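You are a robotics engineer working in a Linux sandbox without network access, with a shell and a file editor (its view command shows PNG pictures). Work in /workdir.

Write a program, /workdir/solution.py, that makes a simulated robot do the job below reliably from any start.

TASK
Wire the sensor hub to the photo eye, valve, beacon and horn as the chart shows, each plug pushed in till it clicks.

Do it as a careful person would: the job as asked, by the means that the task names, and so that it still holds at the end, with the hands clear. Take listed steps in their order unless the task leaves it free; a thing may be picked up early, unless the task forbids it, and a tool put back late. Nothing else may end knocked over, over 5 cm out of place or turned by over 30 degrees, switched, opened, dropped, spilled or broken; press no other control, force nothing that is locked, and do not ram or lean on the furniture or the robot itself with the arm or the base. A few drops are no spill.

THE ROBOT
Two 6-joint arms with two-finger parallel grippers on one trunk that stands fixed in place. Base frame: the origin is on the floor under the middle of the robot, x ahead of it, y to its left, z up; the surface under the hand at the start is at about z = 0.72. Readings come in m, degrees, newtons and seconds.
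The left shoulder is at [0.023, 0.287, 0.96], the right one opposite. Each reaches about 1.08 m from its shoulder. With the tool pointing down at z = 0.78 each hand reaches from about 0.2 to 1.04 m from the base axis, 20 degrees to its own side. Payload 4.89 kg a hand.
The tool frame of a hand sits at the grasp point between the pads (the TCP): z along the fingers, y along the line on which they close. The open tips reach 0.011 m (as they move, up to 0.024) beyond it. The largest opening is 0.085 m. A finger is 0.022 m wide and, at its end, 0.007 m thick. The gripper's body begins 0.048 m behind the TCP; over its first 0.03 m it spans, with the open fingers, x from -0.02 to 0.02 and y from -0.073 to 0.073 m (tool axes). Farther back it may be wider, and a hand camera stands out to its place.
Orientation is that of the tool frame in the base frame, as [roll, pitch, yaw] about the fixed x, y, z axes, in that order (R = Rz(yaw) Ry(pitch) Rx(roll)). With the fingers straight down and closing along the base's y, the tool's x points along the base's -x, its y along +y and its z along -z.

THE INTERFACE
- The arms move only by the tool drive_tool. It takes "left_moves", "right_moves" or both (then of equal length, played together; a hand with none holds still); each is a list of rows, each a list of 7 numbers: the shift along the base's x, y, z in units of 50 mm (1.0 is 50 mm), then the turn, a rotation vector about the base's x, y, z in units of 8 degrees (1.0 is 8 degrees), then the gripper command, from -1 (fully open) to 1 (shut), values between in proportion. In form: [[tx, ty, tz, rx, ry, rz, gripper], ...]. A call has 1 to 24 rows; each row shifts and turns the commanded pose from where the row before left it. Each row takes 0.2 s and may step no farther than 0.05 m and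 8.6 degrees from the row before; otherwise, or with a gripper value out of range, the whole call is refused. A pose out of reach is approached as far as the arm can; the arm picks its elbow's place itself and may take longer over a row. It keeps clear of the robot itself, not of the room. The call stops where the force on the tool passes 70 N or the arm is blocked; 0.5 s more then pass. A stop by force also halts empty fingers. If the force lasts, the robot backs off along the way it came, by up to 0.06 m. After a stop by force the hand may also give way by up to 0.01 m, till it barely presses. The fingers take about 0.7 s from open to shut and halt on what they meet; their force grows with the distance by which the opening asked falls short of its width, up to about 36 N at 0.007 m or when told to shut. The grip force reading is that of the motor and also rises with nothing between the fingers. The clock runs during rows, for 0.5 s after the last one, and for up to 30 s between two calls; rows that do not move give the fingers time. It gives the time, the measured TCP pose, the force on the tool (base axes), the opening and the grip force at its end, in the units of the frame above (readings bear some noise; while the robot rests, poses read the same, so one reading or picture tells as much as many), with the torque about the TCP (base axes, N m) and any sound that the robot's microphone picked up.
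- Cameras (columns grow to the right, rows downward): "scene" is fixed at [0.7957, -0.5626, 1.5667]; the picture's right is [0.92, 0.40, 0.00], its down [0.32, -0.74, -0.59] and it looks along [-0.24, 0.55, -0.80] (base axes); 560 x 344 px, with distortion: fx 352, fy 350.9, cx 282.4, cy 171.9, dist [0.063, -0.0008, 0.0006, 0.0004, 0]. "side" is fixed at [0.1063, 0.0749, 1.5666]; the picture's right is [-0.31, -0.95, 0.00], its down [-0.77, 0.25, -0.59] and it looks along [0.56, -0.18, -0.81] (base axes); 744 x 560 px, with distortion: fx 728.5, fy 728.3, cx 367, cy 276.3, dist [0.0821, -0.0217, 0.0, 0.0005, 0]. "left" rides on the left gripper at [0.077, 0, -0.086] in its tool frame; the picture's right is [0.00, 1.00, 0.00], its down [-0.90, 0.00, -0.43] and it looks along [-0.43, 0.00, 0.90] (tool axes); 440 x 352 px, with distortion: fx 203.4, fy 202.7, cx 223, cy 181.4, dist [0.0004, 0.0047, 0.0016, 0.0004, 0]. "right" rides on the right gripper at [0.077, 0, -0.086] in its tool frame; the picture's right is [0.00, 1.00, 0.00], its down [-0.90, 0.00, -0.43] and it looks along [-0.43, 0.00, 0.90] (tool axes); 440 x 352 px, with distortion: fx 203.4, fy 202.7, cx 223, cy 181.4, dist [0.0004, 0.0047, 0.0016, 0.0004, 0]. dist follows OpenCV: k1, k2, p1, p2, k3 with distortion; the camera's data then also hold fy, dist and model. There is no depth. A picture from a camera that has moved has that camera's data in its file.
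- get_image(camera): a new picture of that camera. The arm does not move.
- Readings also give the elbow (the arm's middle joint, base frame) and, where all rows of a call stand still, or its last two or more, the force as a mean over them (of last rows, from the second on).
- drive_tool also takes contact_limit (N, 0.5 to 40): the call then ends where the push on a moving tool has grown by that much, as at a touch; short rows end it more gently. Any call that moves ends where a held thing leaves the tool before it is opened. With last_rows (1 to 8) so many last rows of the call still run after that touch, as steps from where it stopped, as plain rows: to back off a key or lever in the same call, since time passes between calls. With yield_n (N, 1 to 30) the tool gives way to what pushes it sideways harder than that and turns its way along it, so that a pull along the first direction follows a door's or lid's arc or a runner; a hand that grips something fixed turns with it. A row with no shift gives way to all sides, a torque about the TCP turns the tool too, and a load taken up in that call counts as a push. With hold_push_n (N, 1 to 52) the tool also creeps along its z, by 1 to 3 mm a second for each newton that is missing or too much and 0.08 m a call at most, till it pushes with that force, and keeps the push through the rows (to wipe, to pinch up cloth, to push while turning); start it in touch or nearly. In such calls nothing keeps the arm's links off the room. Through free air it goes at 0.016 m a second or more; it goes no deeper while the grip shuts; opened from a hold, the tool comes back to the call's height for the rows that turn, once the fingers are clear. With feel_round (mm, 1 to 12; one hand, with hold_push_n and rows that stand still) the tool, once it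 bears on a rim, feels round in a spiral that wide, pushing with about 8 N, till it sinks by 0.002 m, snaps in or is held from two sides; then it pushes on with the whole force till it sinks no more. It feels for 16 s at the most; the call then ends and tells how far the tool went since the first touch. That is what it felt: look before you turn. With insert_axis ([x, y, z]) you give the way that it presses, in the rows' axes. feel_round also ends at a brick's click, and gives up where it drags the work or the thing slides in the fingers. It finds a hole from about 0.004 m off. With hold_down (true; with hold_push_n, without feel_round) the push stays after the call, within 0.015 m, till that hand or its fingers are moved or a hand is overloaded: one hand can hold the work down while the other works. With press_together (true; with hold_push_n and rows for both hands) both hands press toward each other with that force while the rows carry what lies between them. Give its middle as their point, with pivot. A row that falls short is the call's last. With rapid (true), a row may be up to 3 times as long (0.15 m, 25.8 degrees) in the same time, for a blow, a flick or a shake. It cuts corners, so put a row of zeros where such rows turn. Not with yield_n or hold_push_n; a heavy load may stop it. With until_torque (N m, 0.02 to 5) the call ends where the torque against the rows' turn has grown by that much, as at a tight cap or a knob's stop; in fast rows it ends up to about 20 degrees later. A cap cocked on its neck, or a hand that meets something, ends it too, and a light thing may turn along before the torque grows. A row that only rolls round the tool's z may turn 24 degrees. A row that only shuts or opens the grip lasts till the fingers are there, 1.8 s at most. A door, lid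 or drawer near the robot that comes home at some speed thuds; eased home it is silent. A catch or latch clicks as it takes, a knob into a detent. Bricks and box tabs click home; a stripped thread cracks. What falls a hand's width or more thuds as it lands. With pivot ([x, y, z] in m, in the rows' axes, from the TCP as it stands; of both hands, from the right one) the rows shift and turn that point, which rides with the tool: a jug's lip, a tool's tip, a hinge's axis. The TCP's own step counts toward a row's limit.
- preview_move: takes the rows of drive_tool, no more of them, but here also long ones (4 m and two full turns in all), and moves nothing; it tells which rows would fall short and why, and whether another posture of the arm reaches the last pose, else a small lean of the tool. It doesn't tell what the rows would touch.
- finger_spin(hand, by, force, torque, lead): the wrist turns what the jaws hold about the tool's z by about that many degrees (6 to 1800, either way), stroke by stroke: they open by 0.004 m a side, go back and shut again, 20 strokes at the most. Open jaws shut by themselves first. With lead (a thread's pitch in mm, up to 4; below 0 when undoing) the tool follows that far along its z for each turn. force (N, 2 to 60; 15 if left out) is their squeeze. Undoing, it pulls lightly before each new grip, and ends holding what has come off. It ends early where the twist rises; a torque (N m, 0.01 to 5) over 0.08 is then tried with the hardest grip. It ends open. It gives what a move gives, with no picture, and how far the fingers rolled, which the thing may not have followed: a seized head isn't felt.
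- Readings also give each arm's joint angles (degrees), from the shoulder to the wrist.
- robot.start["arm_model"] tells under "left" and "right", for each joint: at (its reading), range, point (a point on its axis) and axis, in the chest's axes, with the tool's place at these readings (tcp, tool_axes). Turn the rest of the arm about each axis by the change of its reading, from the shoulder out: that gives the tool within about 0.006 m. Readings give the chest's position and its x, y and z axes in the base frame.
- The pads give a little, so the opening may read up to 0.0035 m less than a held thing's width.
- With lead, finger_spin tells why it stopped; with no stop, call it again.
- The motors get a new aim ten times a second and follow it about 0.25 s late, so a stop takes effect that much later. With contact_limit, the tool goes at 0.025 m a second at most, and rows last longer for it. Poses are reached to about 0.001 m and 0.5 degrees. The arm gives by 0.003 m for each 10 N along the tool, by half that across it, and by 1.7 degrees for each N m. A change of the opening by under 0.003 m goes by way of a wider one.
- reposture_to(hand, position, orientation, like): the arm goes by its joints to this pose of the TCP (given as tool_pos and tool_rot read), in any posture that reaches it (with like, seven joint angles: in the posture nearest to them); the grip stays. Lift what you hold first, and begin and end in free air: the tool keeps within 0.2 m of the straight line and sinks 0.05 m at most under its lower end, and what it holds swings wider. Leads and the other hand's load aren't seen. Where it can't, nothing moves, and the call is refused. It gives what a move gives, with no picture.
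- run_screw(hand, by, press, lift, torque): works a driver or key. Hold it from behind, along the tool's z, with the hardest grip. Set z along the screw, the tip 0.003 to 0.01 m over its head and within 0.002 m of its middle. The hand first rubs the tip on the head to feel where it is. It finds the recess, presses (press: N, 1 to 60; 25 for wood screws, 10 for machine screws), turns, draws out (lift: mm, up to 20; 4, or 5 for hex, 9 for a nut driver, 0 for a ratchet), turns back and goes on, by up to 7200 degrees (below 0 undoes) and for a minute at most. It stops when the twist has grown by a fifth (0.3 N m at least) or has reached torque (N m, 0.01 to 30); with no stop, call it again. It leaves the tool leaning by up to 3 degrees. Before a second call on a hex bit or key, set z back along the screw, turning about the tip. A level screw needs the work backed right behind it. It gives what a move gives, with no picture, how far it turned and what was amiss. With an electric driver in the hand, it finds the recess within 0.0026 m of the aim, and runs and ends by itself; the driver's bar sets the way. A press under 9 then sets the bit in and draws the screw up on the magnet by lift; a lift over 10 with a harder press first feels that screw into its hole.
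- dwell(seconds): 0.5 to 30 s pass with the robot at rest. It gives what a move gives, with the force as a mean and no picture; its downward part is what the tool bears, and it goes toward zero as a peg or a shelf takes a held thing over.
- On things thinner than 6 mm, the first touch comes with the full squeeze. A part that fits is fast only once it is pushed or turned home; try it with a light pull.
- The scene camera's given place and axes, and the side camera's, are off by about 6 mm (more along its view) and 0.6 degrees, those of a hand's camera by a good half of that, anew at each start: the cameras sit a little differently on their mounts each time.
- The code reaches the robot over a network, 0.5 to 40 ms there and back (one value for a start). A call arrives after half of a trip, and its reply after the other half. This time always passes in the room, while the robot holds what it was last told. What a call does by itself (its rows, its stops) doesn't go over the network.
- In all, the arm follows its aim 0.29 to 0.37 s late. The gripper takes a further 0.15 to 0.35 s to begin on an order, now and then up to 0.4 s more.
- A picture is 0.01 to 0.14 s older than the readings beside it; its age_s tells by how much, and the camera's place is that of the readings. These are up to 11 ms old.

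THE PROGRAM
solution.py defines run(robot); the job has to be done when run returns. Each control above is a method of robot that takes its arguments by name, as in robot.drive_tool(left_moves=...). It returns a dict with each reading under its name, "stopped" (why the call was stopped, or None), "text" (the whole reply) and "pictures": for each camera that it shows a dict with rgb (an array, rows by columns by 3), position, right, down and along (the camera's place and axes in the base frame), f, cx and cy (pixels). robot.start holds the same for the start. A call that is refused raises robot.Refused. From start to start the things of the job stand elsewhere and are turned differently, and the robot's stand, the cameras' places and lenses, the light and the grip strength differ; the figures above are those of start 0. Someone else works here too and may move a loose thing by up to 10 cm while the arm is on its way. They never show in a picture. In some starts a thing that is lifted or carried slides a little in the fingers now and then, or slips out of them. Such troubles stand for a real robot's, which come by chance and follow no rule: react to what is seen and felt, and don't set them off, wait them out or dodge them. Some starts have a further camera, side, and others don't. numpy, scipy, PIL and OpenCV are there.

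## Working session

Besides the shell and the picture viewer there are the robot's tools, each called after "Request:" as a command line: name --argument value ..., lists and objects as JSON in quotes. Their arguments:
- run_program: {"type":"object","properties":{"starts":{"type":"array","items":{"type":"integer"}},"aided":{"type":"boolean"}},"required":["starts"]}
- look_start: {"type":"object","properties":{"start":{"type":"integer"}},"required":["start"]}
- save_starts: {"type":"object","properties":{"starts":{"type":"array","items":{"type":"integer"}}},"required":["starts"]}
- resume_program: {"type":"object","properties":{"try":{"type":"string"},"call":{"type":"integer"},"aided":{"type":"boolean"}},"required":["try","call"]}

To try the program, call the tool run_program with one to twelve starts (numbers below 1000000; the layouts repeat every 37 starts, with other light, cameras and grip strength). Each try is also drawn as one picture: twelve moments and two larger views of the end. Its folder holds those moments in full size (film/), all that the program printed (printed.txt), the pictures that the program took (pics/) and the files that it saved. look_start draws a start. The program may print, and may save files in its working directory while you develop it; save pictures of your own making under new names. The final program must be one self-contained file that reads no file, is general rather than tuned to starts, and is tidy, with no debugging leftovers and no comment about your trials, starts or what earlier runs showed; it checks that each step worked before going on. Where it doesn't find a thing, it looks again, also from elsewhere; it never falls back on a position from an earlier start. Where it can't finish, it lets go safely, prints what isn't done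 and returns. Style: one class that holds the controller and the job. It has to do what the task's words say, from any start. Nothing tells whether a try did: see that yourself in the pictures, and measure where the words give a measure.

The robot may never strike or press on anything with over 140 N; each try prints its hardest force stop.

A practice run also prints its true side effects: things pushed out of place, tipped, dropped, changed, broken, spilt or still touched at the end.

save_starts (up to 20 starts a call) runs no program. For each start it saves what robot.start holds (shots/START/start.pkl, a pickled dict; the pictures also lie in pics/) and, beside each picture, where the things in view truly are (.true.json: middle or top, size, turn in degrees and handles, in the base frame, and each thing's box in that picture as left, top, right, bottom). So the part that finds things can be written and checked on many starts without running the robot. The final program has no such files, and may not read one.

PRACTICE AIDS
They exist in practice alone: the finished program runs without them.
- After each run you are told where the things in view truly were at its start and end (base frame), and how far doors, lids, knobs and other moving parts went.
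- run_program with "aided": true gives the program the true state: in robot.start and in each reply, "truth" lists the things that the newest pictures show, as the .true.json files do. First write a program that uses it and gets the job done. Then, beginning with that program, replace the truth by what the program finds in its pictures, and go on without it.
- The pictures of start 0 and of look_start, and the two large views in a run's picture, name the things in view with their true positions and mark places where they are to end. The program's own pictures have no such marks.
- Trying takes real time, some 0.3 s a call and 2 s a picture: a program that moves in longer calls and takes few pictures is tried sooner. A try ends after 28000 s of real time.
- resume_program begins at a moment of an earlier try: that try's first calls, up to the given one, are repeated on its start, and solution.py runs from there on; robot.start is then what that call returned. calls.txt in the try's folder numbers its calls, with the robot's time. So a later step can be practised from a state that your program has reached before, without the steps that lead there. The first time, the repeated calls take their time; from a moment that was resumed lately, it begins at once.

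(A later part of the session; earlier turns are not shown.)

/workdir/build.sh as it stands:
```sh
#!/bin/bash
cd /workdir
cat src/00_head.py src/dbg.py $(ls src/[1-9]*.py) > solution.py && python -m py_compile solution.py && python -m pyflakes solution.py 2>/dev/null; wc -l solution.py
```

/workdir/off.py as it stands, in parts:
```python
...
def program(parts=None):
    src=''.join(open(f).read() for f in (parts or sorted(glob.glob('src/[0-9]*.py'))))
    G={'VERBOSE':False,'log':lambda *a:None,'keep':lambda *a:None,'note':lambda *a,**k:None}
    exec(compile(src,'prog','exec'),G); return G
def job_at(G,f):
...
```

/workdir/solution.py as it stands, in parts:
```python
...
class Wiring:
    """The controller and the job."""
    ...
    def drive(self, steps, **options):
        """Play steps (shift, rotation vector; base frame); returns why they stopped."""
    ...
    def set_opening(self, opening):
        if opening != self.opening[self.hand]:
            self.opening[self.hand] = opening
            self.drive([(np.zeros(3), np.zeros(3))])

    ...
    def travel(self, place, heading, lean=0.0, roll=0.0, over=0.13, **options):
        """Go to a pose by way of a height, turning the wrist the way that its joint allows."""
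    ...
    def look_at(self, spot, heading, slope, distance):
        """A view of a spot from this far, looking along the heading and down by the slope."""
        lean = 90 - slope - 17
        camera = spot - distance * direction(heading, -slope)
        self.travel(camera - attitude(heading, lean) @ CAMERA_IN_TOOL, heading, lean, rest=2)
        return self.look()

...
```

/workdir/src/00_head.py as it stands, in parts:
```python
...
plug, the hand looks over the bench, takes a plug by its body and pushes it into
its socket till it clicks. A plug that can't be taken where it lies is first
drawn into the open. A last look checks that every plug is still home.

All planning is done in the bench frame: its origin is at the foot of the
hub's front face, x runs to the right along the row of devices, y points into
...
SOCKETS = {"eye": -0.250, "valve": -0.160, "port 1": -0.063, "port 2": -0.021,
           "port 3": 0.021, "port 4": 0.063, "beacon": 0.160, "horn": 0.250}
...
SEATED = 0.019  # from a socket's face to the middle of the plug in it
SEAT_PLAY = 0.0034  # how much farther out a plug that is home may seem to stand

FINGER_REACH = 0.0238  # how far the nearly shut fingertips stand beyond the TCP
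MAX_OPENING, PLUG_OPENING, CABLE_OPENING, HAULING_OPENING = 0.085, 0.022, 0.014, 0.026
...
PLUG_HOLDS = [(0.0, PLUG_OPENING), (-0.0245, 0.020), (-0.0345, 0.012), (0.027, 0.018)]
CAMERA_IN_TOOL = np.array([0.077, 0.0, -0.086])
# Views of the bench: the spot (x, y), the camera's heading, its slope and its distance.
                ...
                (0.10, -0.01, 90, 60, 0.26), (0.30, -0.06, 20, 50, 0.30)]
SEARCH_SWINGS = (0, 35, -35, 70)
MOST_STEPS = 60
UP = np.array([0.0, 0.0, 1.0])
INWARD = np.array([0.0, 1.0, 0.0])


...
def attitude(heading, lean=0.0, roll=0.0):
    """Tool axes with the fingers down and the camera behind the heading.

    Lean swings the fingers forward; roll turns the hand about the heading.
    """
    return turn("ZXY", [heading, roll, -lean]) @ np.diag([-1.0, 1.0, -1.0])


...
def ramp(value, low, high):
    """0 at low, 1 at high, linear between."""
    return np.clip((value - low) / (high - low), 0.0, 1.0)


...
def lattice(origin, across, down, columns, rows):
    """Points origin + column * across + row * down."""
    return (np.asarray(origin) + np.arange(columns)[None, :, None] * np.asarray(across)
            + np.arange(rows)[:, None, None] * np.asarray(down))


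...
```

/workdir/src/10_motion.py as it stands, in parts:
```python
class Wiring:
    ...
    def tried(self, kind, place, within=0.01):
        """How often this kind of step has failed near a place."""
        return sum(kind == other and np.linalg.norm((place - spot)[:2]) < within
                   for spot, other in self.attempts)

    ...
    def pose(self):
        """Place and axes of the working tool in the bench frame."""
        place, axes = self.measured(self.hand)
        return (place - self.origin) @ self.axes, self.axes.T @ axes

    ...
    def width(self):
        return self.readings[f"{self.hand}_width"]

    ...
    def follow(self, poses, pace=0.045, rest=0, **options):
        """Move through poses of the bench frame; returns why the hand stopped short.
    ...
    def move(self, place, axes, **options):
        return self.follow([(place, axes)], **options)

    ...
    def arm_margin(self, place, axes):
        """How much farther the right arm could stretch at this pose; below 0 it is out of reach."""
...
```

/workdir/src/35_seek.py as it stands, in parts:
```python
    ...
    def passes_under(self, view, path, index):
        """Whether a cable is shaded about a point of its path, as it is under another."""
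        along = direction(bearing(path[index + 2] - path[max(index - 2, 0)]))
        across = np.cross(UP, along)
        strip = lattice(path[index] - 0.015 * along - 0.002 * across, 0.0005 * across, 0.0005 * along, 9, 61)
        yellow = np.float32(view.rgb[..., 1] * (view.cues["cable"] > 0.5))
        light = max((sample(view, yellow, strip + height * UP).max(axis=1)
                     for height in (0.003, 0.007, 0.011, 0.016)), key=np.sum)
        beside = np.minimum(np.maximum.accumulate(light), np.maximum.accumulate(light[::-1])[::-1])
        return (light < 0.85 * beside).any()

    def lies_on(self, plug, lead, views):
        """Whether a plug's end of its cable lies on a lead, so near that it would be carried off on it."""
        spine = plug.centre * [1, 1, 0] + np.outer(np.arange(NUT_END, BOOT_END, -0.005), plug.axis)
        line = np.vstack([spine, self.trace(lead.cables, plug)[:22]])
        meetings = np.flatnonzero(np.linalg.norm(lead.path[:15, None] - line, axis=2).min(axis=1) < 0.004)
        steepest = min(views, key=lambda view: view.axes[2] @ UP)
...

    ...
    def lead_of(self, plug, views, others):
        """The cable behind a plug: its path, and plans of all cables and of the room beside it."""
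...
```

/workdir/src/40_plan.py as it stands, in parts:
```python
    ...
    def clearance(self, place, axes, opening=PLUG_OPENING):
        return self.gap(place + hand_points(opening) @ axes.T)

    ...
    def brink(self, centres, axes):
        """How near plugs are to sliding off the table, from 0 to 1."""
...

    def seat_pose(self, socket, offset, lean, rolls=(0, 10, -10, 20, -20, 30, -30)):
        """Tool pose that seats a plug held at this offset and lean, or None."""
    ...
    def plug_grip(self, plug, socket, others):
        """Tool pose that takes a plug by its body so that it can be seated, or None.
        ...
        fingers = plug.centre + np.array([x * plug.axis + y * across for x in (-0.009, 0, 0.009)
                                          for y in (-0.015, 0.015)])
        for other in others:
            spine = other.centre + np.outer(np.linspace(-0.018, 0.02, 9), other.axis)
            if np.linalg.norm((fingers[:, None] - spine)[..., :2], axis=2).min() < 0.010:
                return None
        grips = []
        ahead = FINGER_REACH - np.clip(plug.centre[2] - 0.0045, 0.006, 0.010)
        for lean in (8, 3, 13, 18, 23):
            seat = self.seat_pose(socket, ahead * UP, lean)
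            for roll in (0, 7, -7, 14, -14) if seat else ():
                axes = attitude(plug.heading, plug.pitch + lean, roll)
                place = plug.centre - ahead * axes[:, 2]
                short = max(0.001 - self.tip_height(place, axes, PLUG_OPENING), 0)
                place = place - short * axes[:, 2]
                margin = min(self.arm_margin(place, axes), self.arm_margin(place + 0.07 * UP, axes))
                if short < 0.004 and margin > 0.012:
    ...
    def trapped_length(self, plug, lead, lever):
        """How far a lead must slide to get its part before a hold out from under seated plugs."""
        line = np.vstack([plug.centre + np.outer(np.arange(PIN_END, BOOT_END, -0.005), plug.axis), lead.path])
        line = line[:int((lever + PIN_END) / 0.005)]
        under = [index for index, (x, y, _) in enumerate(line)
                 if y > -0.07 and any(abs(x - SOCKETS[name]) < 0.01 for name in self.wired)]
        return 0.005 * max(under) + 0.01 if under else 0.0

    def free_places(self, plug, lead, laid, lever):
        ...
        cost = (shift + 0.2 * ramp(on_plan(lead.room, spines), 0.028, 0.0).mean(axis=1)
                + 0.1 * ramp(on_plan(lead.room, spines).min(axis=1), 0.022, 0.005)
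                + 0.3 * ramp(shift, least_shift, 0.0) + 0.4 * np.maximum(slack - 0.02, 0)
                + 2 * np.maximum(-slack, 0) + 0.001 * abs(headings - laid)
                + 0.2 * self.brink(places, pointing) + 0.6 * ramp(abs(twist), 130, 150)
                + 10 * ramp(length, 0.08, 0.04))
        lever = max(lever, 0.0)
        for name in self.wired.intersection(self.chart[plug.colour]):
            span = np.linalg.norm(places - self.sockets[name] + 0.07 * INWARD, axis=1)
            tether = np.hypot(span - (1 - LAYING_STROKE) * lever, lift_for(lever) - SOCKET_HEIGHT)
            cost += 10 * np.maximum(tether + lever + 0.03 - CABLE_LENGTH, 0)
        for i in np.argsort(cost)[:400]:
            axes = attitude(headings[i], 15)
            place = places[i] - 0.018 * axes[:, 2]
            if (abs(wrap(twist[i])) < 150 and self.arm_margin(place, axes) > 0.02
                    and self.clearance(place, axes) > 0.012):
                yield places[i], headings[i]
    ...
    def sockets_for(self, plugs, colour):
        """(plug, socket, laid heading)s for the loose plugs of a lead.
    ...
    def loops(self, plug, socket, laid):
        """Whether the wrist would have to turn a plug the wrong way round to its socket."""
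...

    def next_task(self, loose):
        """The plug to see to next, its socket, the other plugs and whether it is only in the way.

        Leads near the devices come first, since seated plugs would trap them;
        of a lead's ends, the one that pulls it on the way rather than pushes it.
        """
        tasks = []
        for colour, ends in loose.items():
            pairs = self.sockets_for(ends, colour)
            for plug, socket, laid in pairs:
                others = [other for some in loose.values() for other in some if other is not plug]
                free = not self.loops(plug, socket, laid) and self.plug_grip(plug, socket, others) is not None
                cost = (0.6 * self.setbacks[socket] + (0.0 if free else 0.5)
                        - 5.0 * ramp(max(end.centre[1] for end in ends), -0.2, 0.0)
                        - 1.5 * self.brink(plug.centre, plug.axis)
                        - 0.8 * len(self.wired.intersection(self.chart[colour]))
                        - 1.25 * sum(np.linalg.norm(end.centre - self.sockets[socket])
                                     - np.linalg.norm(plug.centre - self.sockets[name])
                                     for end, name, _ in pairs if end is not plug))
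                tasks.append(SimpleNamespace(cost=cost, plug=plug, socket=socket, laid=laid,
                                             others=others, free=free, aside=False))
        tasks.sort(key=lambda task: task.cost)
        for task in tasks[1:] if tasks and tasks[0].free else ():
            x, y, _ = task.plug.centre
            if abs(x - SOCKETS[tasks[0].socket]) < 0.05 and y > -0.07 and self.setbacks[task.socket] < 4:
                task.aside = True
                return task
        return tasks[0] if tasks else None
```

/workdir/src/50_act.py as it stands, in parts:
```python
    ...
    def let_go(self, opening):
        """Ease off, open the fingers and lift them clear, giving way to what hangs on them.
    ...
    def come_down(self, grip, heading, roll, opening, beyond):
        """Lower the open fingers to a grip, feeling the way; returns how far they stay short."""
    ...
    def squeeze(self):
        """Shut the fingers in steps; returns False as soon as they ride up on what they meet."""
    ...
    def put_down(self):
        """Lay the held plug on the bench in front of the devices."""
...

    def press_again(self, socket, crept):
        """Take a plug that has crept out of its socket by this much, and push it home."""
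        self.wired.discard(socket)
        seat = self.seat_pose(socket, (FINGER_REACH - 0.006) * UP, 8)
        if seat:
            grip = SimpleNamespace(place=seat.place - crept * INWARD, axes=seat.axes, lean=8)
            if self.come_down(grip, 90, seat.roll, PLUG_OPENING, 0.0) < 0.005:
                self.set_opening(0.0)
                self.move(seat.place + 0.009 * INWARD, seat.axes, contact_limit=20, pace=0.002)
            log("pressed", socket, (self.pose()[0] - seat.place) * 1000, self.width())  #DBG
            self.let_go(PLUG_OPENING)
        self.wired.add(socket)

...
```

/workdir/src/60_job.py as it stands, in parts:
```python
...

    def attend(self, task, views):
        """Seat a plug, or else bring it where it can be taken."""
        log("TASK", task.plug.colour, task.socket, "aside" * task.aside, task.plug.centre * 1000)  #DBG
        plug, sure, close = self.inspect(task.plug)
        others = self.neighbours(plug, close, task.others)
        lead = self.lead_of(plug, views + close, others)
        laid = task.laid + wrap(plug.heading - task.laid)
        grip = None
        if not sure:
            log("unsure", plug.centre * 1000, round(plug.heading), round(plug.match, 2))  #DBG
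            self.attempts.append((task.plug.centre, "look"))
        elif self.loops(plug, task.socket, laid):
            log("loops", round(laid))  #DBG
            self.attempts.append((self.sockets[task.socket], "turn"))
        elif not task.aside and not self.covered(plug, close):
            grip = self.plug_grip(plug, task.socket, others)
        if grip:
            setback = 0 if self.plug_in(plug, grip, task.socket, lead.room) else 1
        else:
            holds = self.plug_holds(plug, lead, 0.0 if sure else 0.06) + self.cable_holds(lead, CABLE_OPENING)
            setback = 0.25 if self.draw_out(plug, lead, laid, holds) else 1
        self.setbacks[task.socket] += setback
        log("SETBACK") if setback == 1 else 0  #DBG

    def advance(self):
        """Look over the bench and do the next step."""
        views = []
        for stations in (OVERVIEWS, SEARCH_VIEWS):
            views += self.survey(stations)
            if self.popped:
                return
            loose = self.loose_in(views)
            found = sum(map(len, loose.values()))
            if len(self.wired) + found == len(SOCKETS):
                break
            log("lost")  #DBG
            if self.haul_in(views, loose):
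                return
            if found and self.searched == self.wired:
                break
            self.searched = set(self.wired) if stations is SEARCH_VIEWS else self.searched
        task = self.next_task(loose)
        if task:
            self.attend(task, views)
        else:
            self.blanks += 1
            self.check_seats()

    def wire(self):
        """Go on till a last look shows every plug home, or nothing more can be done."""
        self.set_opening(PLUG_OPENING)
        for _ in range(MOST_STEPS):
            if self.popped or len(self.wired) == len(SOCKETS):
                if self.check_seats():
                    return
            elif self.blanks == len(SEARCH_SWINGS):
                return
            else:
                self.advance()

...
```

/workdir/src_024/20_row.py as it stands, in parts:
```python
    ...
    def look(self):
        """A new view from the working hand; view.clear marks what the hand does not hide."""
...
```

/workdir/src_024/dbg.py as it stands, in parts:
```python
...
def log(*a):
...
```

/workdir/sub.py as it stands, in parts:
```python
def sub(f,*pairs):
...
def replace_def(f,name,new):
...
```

View /tmp/m.png

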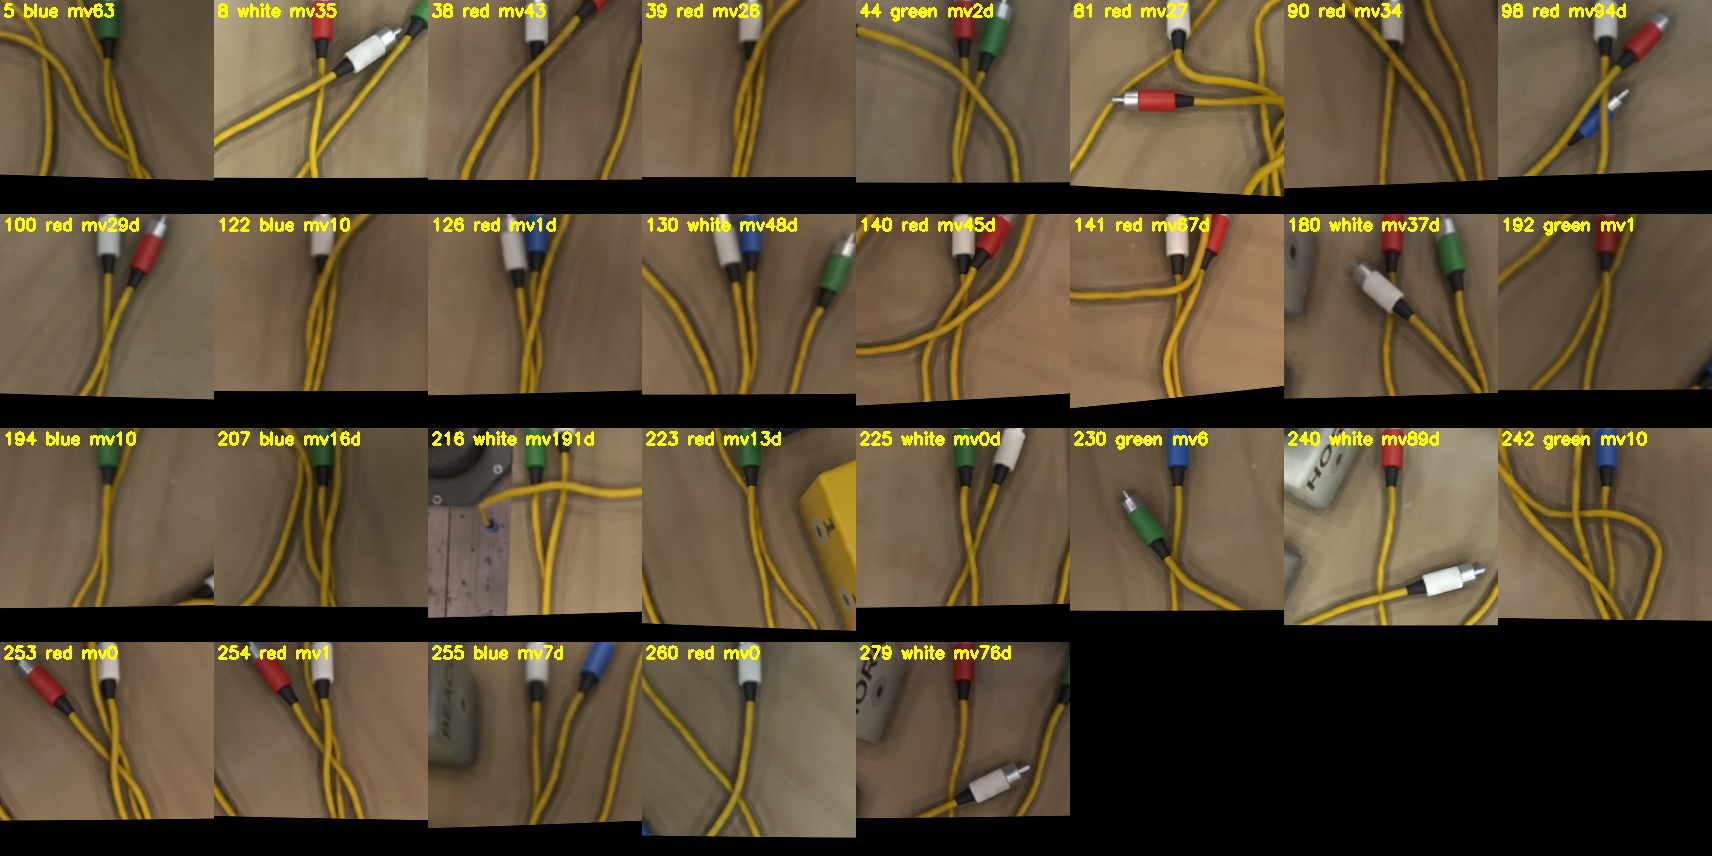

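```bash
cd /workdir && cat > /tmp/e.py <<'E'
from sub import sub, replace_def
sub('35_seek.py',('''        strip = lattice(path[index] - 0.015 * along - 0.002 * across, 0.0005 * across, 0.0005 * along, 9, 61)
''','''        start = path[index] - 0.005 * min(index, 3) * along - 0.002 * across
        strip = lattice(start, 0.0005 * across, 0.0005 * along, 9, 61)
'''))
replace_def('40_plan.py','next_task','''
    def tasks_for(self, loose):
        """Each loose plug with its socket and whether it is only in the way, the most urgent first.

        Leads near the devices come first, since seated plugs would trap them;
        of a lead's ends, the one that pulls it on the way rather than pushes it.
        """
        tasks = []
        for colour, ends in loose.items():
            pairs = self.sockets_for(ends, colour)
            for plug, socket, laid in pairs:
                others = [other for some in loose.values() for other in some if other is not plug]
                free = not self.loops(plug, socket, laid) and self.plug_grip(plug, socket, others) is not None
                cost = (0.6 * self.setbacks[socket] + (0.0 if free else 0.5)
                        - 5.0 * ramp(max(end.centre[1] for end in ends), -0.2, 0.0)
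                        - 1.5 * self.brink(plug.centre, plug.axis)
                        - 0.8 * len(self.wired.intersection(self.chart[colour]))
                        - 1.25 * sum(np.linalg.norm(end.centre - self.sockets[socket])
                                     - np.linalg.norm(plug.centre - self.sockets[name])
                                     for end, name, _ in pairs if end is not plug))
                tasks.append(SimpleNamespace(cost=cost, plug=plug, socket=socket, laid=laid,
                                             free=free, aside=False))
        tasks.sort(key=lambda task: task.cost)
        for task in tasks[1:] if tasks and tasks[0].free else ():
            x, y, _ = task.plug.centre
            task.aside = (abs(x - SOCKETS[tasks[0].socket]) < 0.05 and y > -SEATED_REACH
                          and self.setbacks[task.socket] < 4)
        return sorted(tasks, key=lambda task: not task.aside)
''')
sub('40_plan.py',('if y > -0.07 and any(','if y > -SEATED_REACH and any('),
   ('places - self.sockets[name] + 0.07 * INWARD','places - self.sockets[name] + SEATED_REACH * INWARD'))
sub('00_head.py',('''SEAT_PLAY =''','''SEATED_REACH = 0.07  # how far a seated plug and its stiff first stretch of cable stand out
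SEAT_PLAY ='''),
 ('''A plug that can't be taken where it lies is first
drawn into the open. A last look checks that every plug is still home.
''','''A plug that can't be taken where it lies is first
drawn into the open; failing that, its lead is lifted out by the other end and
laid down anew. A last look checks that every plug is still home.
'''))
sub('60_job.py',('''    def attend(self, task, views):
        """Seat a plug, or else bring it where it can be taken."""
''','''    def attend(self, tasks, views):
        """Seat the first task's plug, or else bring it where it can be taken.

        An end of another lead that lies on top of it is seen to instead.
        """
        task, *later = tasks
'''),
 ('''close, task.others)
        lead = self.lead_of(plug, views + close, others)
''','''close, [other.plug for other in later])
        lead = self.lead_of(plug, views + close, others)
        for upper in later if sure and self.tried("wait", plug.centre) < 2 else ():
            if upper.plug.colour != plug.colour and self.lies_on(upper.plug, lead, close):
                log("UNDER", upper.plug.colour)  #DBG
                self.attempts.append((plug.centre, "wait"))
                upper.aside = plug.centre[1] > -SEATED_REACH
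                self.attend(sorted(tasks, key=lambda other: other is not upper), views)
                return
'''),
 ('''        task = self.next_task(loose)
        if task:
            self.attend(task, views)
''','''        if found:
            self.attend(self.tasks_for(loose), views)
'''),
 ('''    def wire(self):''','''    def stranded(self):
        """The seated end of a lead whose other plug can't be found or got at, or None."""
        for ends in self.chart.values():
            for seated, empty in (ends, ends[::-1]):
                if (seated in self.wired and empty not in self.wired
                        and self.setbacks[empty] + 2.5 * self.blanks >= 5
                        and self.tried("unplug", self.sockets[seated]) < 2):
                    return seated, empty
        return None

    def wire(self):'''),
 ('''            elif self.blanks == len(SEARCH_SWINGS):
''','''            elif self.stranded():
                self.lay_anew(*self.stranded())
            elif self.blanks == len(SEARCH_SWINGS):
'''),
 ('The seated end of a lead whose other plug','The full and the empty socket of a lead whose loose plug'))
replace_def('50_act.py','press_again','''
    def take_seated(self, socket, crept=0.0):
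        """Grip a plug in its socket; returns the pose at which it is home, or None."""
        seat = self.seat_pose(socket, (FINGER_REACH - 0.006) * UP, 8)
        if seat is None:
            return None
        grip = SimpleNamespace(place=seat.place - crept * INWARD, axes=seat.axes, lean=8)
        if self.come_down(grip, 90, seat.roll, PLUG_OPENING, 0.0) < 0.005 and self.squeeze():
            return seat
        self.let_go(PLUG_OPENING)
        return None

    def press_again(self, socket, crept):
        """Push a plug home that has crept out of its socket by this much."""
        self.wired.discard(socket)
        seat = self.take_seated(socket, crept)
        if seat:
            self.move(seat.place + 0.009 * INWARD, seat.axes, contact_limit=20, pace=0.002)
            log("pressed", socket, (self.pose()[0] - seat.place) * 1000, self.width())  #DBG
            self.let_go(PLUG_OPENING)
        self.wired.add(socket)

    def lay_anew(self, socket, empty):
        """Unplug a lead's seated end, lift the lead clear by it and lay it out along the table's front."""
        log("ANEW", socket)  #DBG
        self.attempts.append((self.sockets[socket], "unplug"))
        self.wired.discard(socket)
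        self.popped, self.blanks, self.setbacks[empty] = True, 0, 0.0
        seat = self.take_seated(socket)
        if seat is None:
            return
        out = seat.place - 0.025 * INWARD
        if self.move(out, seat.axes, contact_limit=30, pace=0.005):
            self.let_go(PLUG_OPENING)
            return
        self.follow([(out + 0.09 * UP, seat.axes), (HANGING_PLACE, attitude(90, 30)),
                     (LAYING_PLACE, attitude(10, 8))], contact_limit=5)
        self.keep_view()  #DBG
        self.put_down()

    def keep_view(self):  #DBG
        self.look()  #DBG
''')
sub('00_head.py',('''SEARCH_SWINGS =''','''SEARCH_SWINGS ='''),('''MOST_STEPS = 60
''','''MOST_STEPS = 60
# Where the hand holds a whole lead up by one plug, and where it ends as it lays the lead down.
HANGING_PLACE, LAYING_PLACE = np.array([-0.15, -0.21, 0.5]), np.array([0.18, -0.22, 0.05])
'''))
E
PYTHONPATH=. python /tmp/e.py && ./build.sh && python t_cross5.py && cat > t_anew.py <<'E'
import glob,numpy as np
from off import *
G=program(); att=G['attitude']
from scipy.spatial.transform import Rotation as Ro, Slerp
seen=set()
for f in sorted(glob.glob('runs/02[1245]*/view009.pkl')):
    job=job_at(G,f); key=tuple(np.round(job.origin[:2]/0.02))
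    if key in seen: continue
    seen.add(key); res=[]
    for s in G['SOCKETS']:
        seat=job.seat_pose(s,(G['FINGER_REACH']-0.006)*G['UP'],8)
        if not seat: res.append('None'); continue
        out=seat.place-0.025*G['INWARD']
        P=[(out,seat.axes),(out+0.09*G['UP'],seat.axes),(G['HANGING_PLACE'],att(90,30)),(G['LAYING_PLACE'],att(10,8))]
        m=[];c=[]
        for (a,A),(b,B) in zip(P,P[1:]):
            sl=Slerp([0,1],Ro.from_matrix([A,B]))
            m.append(min(job.arm_margin(a+t*(b-a),sl(t).as_matrix()) for t in np.linspace(0,1,9)))
            c.append(min(job.clearance(a+t*(b-a),sl(t).as_matrix()) for t in np.linspace(0,1,9)))
        res.append('%d/%d/%d c%d'%(*(np.array(m)*1000),min(c)*1000))
    print(job.origin.round(2),round(float(np.degrees(np.arctan2(job.axes[1,0],job.axes[0,0])))),res)
E
python t_anew.py
```

```text
1670 solution.py
0 U 1; 1 U 1; 2 U 1; 3 U 0; 4 ? 0; 5 o 0; 6 ? 0; 7 U 0; 8 o 1; 9 o 0; 10 U 0; 11 o 0; 12 U 1; 13 o 0; 14 U 1; 15 U 1; 16 U 1; 17 o 0; 18 ? 0; 19 o 0; 20 o 0; 21 o 0; 22 o 0; 23 U 0; 24 U 1; 25 o 0; 26 o 0; 27 o 0; 28 o 0; 29 o 0; 30 o 0; 31 o 0; 32 o 0; 33 o 0; 34 U 0; 35 U 1; 36 o 0; 37 U 1; 38 ? 1; 39 ? 1; 24
[0.72 0.01 0.72] -45 ['220/220/281 c30', '226/226/281 c30', '219/219/281 c30', '212/212/281 c30', '202/202/281 c30', '190/190/281 c30', '155/155/281 c30', '113/113/281 c21']
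[0.75 0.05 0.72] -45 ['171/171/248 c30', '176/176/248 c30', '170/170/248 c30', '164/164/248 c30', '155/155/248 c30', '144/144/248 c30', '111/111/248 c30', '71/71/248 c21']
[0.75 0.12 0.72] -45 ['114/114/211 c30', '125/125/211 c30', '125/125/211 c30', '121/121/211 c30', '116/116/211 c30', '108/108/211 c30', '81/81/211 c30', '48/48/211 c21']
[0.82 0.12 0.72] -45 ['73/73/169 c30', '78/78/169 c30', '72/72/169 c30', '66/66/169 c30', '58/58/169 c30', '59/59/169 c30', '58/58/169 c30', 'None']
[ 0.71 -0.4   0.72] -90 ['281/281/327 c30', '314/314/327 c30', '335/327/327 c30', '340/327/327 c30', '341/327/327 c30', '340/327/327 c30', '324/324/327 c30', '297/297/327 c21']
[0.79 0.08 0.72] -45 ['122/122/212 c30', '127/127/212 c30', '121/121/212 c30', '115/115/212 c30', '107/107/212 c30', '97/97/212 c30', '65/65/212 c30', '65/65/212 c30']
[0.75 0.19 0.72] -45 ['55/55/169 c30', '71/71/169 c30', '76/76/169 c30', '76/76/169 c30', '73/73/169 c30', '68/68/169 c30', '59/59/169 c30', '59/59/169 c22']
[0.72 0.08 0.72] -45 ['164/164/247 c30', '175/175/247 c30', '175/175/247 c30', '171/171/247 c30', '165/165/247 c30', '156/156/247 c30', '128/128/247 c30', '93/93/247 c21']
[0.65 0.16 0.72] 0 ['306/216/105 c30', '252/216/105 c30', '185/185/105 c30', '154/154/105 c30', '122/122/105 c30', '90/90/105 c30', '48/48/105 c30', '39/39/105 c22']
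[0.72 0.01 0.72] -45 ['221/221/282 c30', '227/227/282 c30', '220/220/282 c30', '213/213/282 c30', '204/204/282 c30', '192/192/282 c30', '156/156/282 c30', '114/114/282 c21']
[0.65 0.16 0.72] 0 ['307/218/107 c30', '252/218/107 c30', '186/186/107 c30', '155/155/107 c30', '124/124/107 c30', '91/91/107 c30', '50/50/107 c30', '40/40/107 c23']
```

```bash
cd /workdir && cat > /tmp/e.py <<'E'
from sub import sub
sub('50_act.py',('''        seat = self.seat_pose(socket, (FINGER_REACH - 0.006) * UP, 8)
        if seat is None:
            return None
        grip = SimpleNamespace(place=seat.place - crept * INWARD, axes=seat.axes, lean=8)
''','''        for lean in LEANS:
            seat = self.seat_pose(socket, (FINGER_REACH - 0.006) * UP, lean)
            if seat:
                break
        else:
            return None
        grip = SimpleNamespace(place=seat.place - crept * INWARD, axes=seat.axes, lean=lean)
'''))
sub('40_plan.py',('for lean in (8, 3, 13, 18, 23):','for lean in LEANS:'))
sub('00_head.py',('CAMERA_IN_TOOL =','LEANS = (8, 3, 13, 18, 23)  # of the fingers against a plug that is to be seated\nCAMERA_IN_TOOL ='))
E
PYTHONPATH=. python /tmp/e.py && ./build.sh && diff -r src_024 src | grep -c '^[<>]'; cat stress_drop.py; sed -n '/def attend/,$p' src/60_job.py; python - <<'E'
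import glob,numpy as np
from off import *
G=program(); seen=set()
for f in sorted(glob.glob('runs/0[12]*/view009.pkl')):
    try: job=job_at(G,f)
    except Exception: continue
    key=tuple(np.round(job.origin[:2]/0.02))
    if key in seen: continue
    seen.add(key)
    print(job.origin.round(2),[next((l for l in G['LEANS'] if job.seat_pose(s,(G['FINGER_REACH']-0.006)*G['UP'],l)),None) for s in G['SOCKETS']])
E
```

```text
1674 solution.py
139


# practice only: let the plug go on the way now and then, to exercise the recoveries
import random
_rng = random.Random()
_carry = Wiring.carry


def _carry_drop(self, hold, grip, socket):
    if not hasattr(self, "drops"):
        self.drops = 0
        _rng.seed(int(abs(self.origin[0]) * 1e7))
    if self.drops >= 3 or _rng.random() > 0.15 + 0.08 * len(self.wired):
        return _carry(self, hold, grip, socket)
    self.drops += 1
    kind = _rng.choice(["front", "front", "side", "high"])
    seat = _carry(self, hold, grip, socket)
    if seat:
        place, axes = self.pose()
        if kind == "side":
            self.move(place + np.array([0, -0.015, 0.04]), axes, contact_limit=5)
            self.travel(place + np.array([_rng.uniform(-0.03, 0.03), -0.005, 0.05]), 90 + _rng.choice([-60, 60]), 10, over=0.09, contact_limit=5)
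        if kind == "high":
            self.move(place + np.array([0, -0.03, 0.04]), axes, contact_limit=5)
        log("DROP", kind, self.pose()[0] * 1000)
        self.set_opening(0.022)
        self.drive([(np.zeros(3), np.zeros(3))] * 3)
        self.move(self.pose()[0] + 0.03 * UP, self.pose()[1], contact_limit=3)
        self.set_opening(0.0)
    return None


Wiring.carry = _carry_drop
    def attend(self, tasks, views):
        """Seat the first task's plug, or else bring it where it can be taken.

        An end of another lead that lies on top of it is seen to instead.
        """
        task, *later = tasks
        log("TASK", task.plug.colour, task.socket, "aside" * task.aside, task.plug.centre * 1000)  #DBG
        plug, sure, close = self.inspect(task.plug)
        others = self.neighbours(plug, close, [other.plug for other in later])
        lead = self.lead_of(plug, views + close, others)
        for upper in later if sure and self.tried("wait", plug.centre) < 2 else ():
            if upper.plug.colour != plug.colour and self.lies_on(upper.plug, lead, close):
                log("UNDER", upper.plug.colour)  #DBG
                self.attempts.append((plug.centre, "wait"))
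                upper.aside = plug.centre[1] > -SEATED_REACH
                self.attend(sorted(tasks, key=lambda other: other is not upper), views)
                return
        laid = task.laid + wrap(plug.heading - task.laid)
        grip = None
        if not sure:
            log("unsure", plug.centre * 1000, round(plug.heading), round(plug.match, 2))  #DBG
            self.attempts.append((task.plug.centre, "look"))
        elif self.loops(plug, task.socket, laid):
            log("loops", round(laid))  #DBG
            self.attempts.append((self.sockets[task.socket], "turn"))
        elif not task.aside and not self.covered(plug, close):
            grip = self.plug_grip(plug, task.socket, others)
        if grip:
            setback = 0 if self.plug_in(plug, grip, task.socket, lead.room) else 1
        else:
            holds = self.plug_holds(plug, lead, 0.0 if sure else 0.06) + self.cable_holds(lead, CABLE_OPENING)
            setback = 0.25 if self.draw_out(plug, lead, laid, holds) else 1
        self.setbacks[task.socket] += setback
        log("SETBACK") if setback == 1 else 0  #DBG

    def advance(self):
        """Look over the bench and do the next step."""
        views = []
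        for stations in (OVERVIEWS, SEARCH_VIEWS):
            views += self.survey(stations)
            if self.popped:
                return
            loose = self.loose_in(views)
            found = sum(map(len, loose.values()))
            if len(self.wired) + found == len(SOCKETS):
                break
            log("lost")  #DBG
            if self.haul_in(views, loose):
                return
            if found and self.searched == self.wired:
                break
            self.searched = set(self.wired) if stations is SEARCH_VIEWS else self.searched
        if found:
            self.attend(self.tasks_for(loose), views)
        else:
            self.blanks += 1
            self.check_seats()

    def stranded(self):
        """The full and the empty socket of a lead whose loose plug can't be found or got at, or None."""
        for ends in self.chart.values():
            for seated, empty in (ends, ends[::-1]):
                if (seated in self.wired and empty not in self.wired
                        and self.setbacks[empty] + 2.5 * self.blanks >= 5
                        and self.tried("unplug", self.sockets[seated]) < 2):
                    return seated, empty
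        return None

    def wire(self):
        """Go on till a last look shows every plug home, or nothing more can be done."""
        self.set_opening(PLUG_OPENING)
        for _ in range(MOST_STEPS):
            if self.popped or len(self.wired) == len(SOCKETS):
                if self.check_seats():
                    return
            elif self.stranded():
                self.lay_anew(*self.stranded())
            elif self.blanks == len(SEARCH_SWINGS):
                return
            else:
                self.advance()

    def work(self):
        """Do the whole job, leave the hands clear and say what came of it."""
        try:
            if not self.find_row():
                print("The row of devices was not found.")
            elif not self.read_chart():
                print("The chart could not be read.")
            else:
                self.wire()
        except self.robot.Refused as refusal:
            print(f"A move was refused: {refusal}")
            self.aim[self.hand] = self.measured(self.hand)
            self.let_go(PLUG_OPENING)
        self.park()
        missing = [name for name in SOCKETS if name not in self.wired]
        print(f"Not done: no plug in {', '.join(missing)}." if missing else "All eight plugs clicked home.")
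        summary(self)  #DBG


def run(robot):
    Wiring(robot).work()
[0.79 0.08 0.72] [8, 8, 8, 8, 8, 8, 8, 8]
[0.65 0.17 0.72] [8, 8, 8, 8, 8, 8, 8, 8]
[0.72 0.01 0.72] [8, 8, 8, 8, 8, 8, 8, 8]
[0.82 0.12 0.72] [8, 8, 8, 8, 8, 8, 8, 13]
[0.75 0.05 0.72] [8, 8, 8, 8, 8, 8, 8, 8]
[0.72 0.01 0.72] [8, 8, 8, 8, 8, 8, 8, 8]
[0.75 0.12 0.72] [8, 8, 8, 8, 8, 8, 8, 8]
[ 0.72 -0.4   0.72] [8, 8, 8, 8, 8, 8, 8, 8]
[0.75 0.19 0.72] [8, 8, 8, 8, 8, 8, 8, 8]
[0.72 0.08 0.72] [8, 8, 8, 8, 8, 8, 8, 8]
[0.65 0.16 0.72] [8, 8, 8, 8, 8, 8, 8, 8]
```

```bash
cd /workdir && cat > stress_anew.py <<'E'


# practice only: strand one lead's second plug at the hub, seat the others over it, then force the last resort
import random
_rng = random.Random()
_carry, _tasks, _stranded = Wiring.carry, Wiring.tasks_for, Wiring.stranded


def _carry_drop(self, hold, grip, socket):
    if not hasattr(self, "victim"):
        self.victim = None
        _rng.seed(int(abs(self.origin[0]) * 1e7))
        self.after = _rng.choice([1, 3, 5])
    if self.victim or len(self.wired) < self.after or not self.wired.intersection(self.chart[hold.colour]):
        return _carry(self, hold, grip, socket)
    seat = _carry(self, hold, grip, socket)
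    if seat:
        self.victim, self.hidden = socket, True
        place, axes = self.pose()
        self.move(place + np.array([0, -0.015, 0.04]), axes, contact_limit=5)
        self.travel(np.array([place[0] * 0.75, place[1] - 0.005, place[2] + 0.04]), 90 + _rng.choice([-40, 0, 40]), 10, over=0.09, contact_limit=5)
        log("DROP", socket, self.pose()[0] * 1000)
        self.set_opening(0.022)
        self.drive([(np.zeros(3), np.zeros(3))] * 3)
        self.move(self.pose()[0] + 0.03 * UP, self.pose()[1], contact_limit=3)
        self.set_opening(0.0)
    return None


def _tasks_hidden(self, loose):
    tasks = _tasks(self, loose)
    if getattr(self, "hidden", False):
        tasks = [task for task in tasks if task.socket != self.victim] or tasks
    return tasks


def _stranded_forced(self):
    if getattr(self, "hidden", False) and len(self.wired) == 7:
        self.hidden = False
        self.setbacks[self.victim] = 6
        self.look_at(np.array([0.0, -0.12, 0]), 90, 72, 0.36)
    return _stranded(self)


Wiring.carry, Wiring.tasks_for, Wiring.stranded = _carry_drop, _tasks_hidden, _stranded_forced
E
./build.sh && cat stress_anew.py >> solution.py && python -m py_compile solution.py && cat an.py | head -50
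```

```text
1674 solution.py
"""compact account of runs: one line per task, anomalies spelled out"""
import sys,re,glob
def account(run):
    k=0; out=[]; cur=None; held=[]
    for line in open(f'runs/{run}/log.txt'):
        w=line.split()
        if not w: continue
        if w[0]=='VIEW': k=int(w[1]); continue
        nums=lambda s:[float(x) for x in re.findall(r'-?\d+\.?\d*',s)]
        if w[0]=='TASK':
            n=nums(line[line.index('['):]); cur=dict(k=k,name=' '.join(line[5:line.index('[')].split()),at=(round(n[0]),round(n[1])),notes=[],odd=False); out.append(cur); held=[]
        elif cur is None: continue
        elif w[0]=='inspect':
            n=nums(line); cur['notes'].append(f'h{n[3]%360:.0f}'); cur['zp']=(n[2],n[4]); cur['flat']=False
        elif w[0]=='flat': cur['flat']=True
        elif w[0]=='take':
            n=nums(line)
            if not cur['flat']: cur['notes'].append('z%.1f p%.0f'%cur['zp'])
            if n[0]>2: cur['notes'].append(f'depth{n[1]}')
        elif w[0]=='held':
            held.append(nums(line))
            if len(held)==2 and abs(held[1][0]-held[0][0])>2.2: cur['notes'].append(f'SLID{held[0]}{held[1]}'); cur['odd']=True
        elif w[0]=='pushed' and 'snap' in line: cur['notes'].append('ok')
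        elif w[0]=='seated':
            n=nums(line[line.index('['):])
            if n[4]<0.55 or abs(n[1]+1.5)>1.6: cur['notes'].append(line.strip()); cur['odd']=True
        elif w[0]=='draw_out':
            n=nums(line); cur['notes'].append(f'draw lever{n[5]:.0f}->({n[6]:.0f},{n[7]:.0f},h{n[9]:.0f})'); cur['odd']=True
        elif w[0]=='drive':
            if 'stopped' in line and 'changed by as' not in line and 'it sank' not in line and 'snap' not in line: cur['notes'].append('STOP<'+line[line.index('stopped')+14:].strip()[:75]+'>'); cur['odd']=True
            h=re.findall(r'heard: ([a-z, ]+)',line)
            if h and h!=['snap']: cur['notes'].append('HEARD '+h[0]); cur['odd']=True
        elif w[0] in('survey','fit','match'): pass
        else: cur['notes'].append(re.sub(r'\s+',' ',line.strip())[:60]); cur['odd']=True
    print('==',run,len(out),'tasks')
    for t in out:
        if t['odd'] or '-a' in sys.argv: print(f" v{t['k']} {t['name']} {t['at']}:",'; '.join(t['notes']))
for a in sys.argv[1:]:
    if a[0]!='-':
        for r in sorted(glob.glob(f'runs/{a}*' if '_' not in a else f'runs/{a}')): account(r[5:])
```

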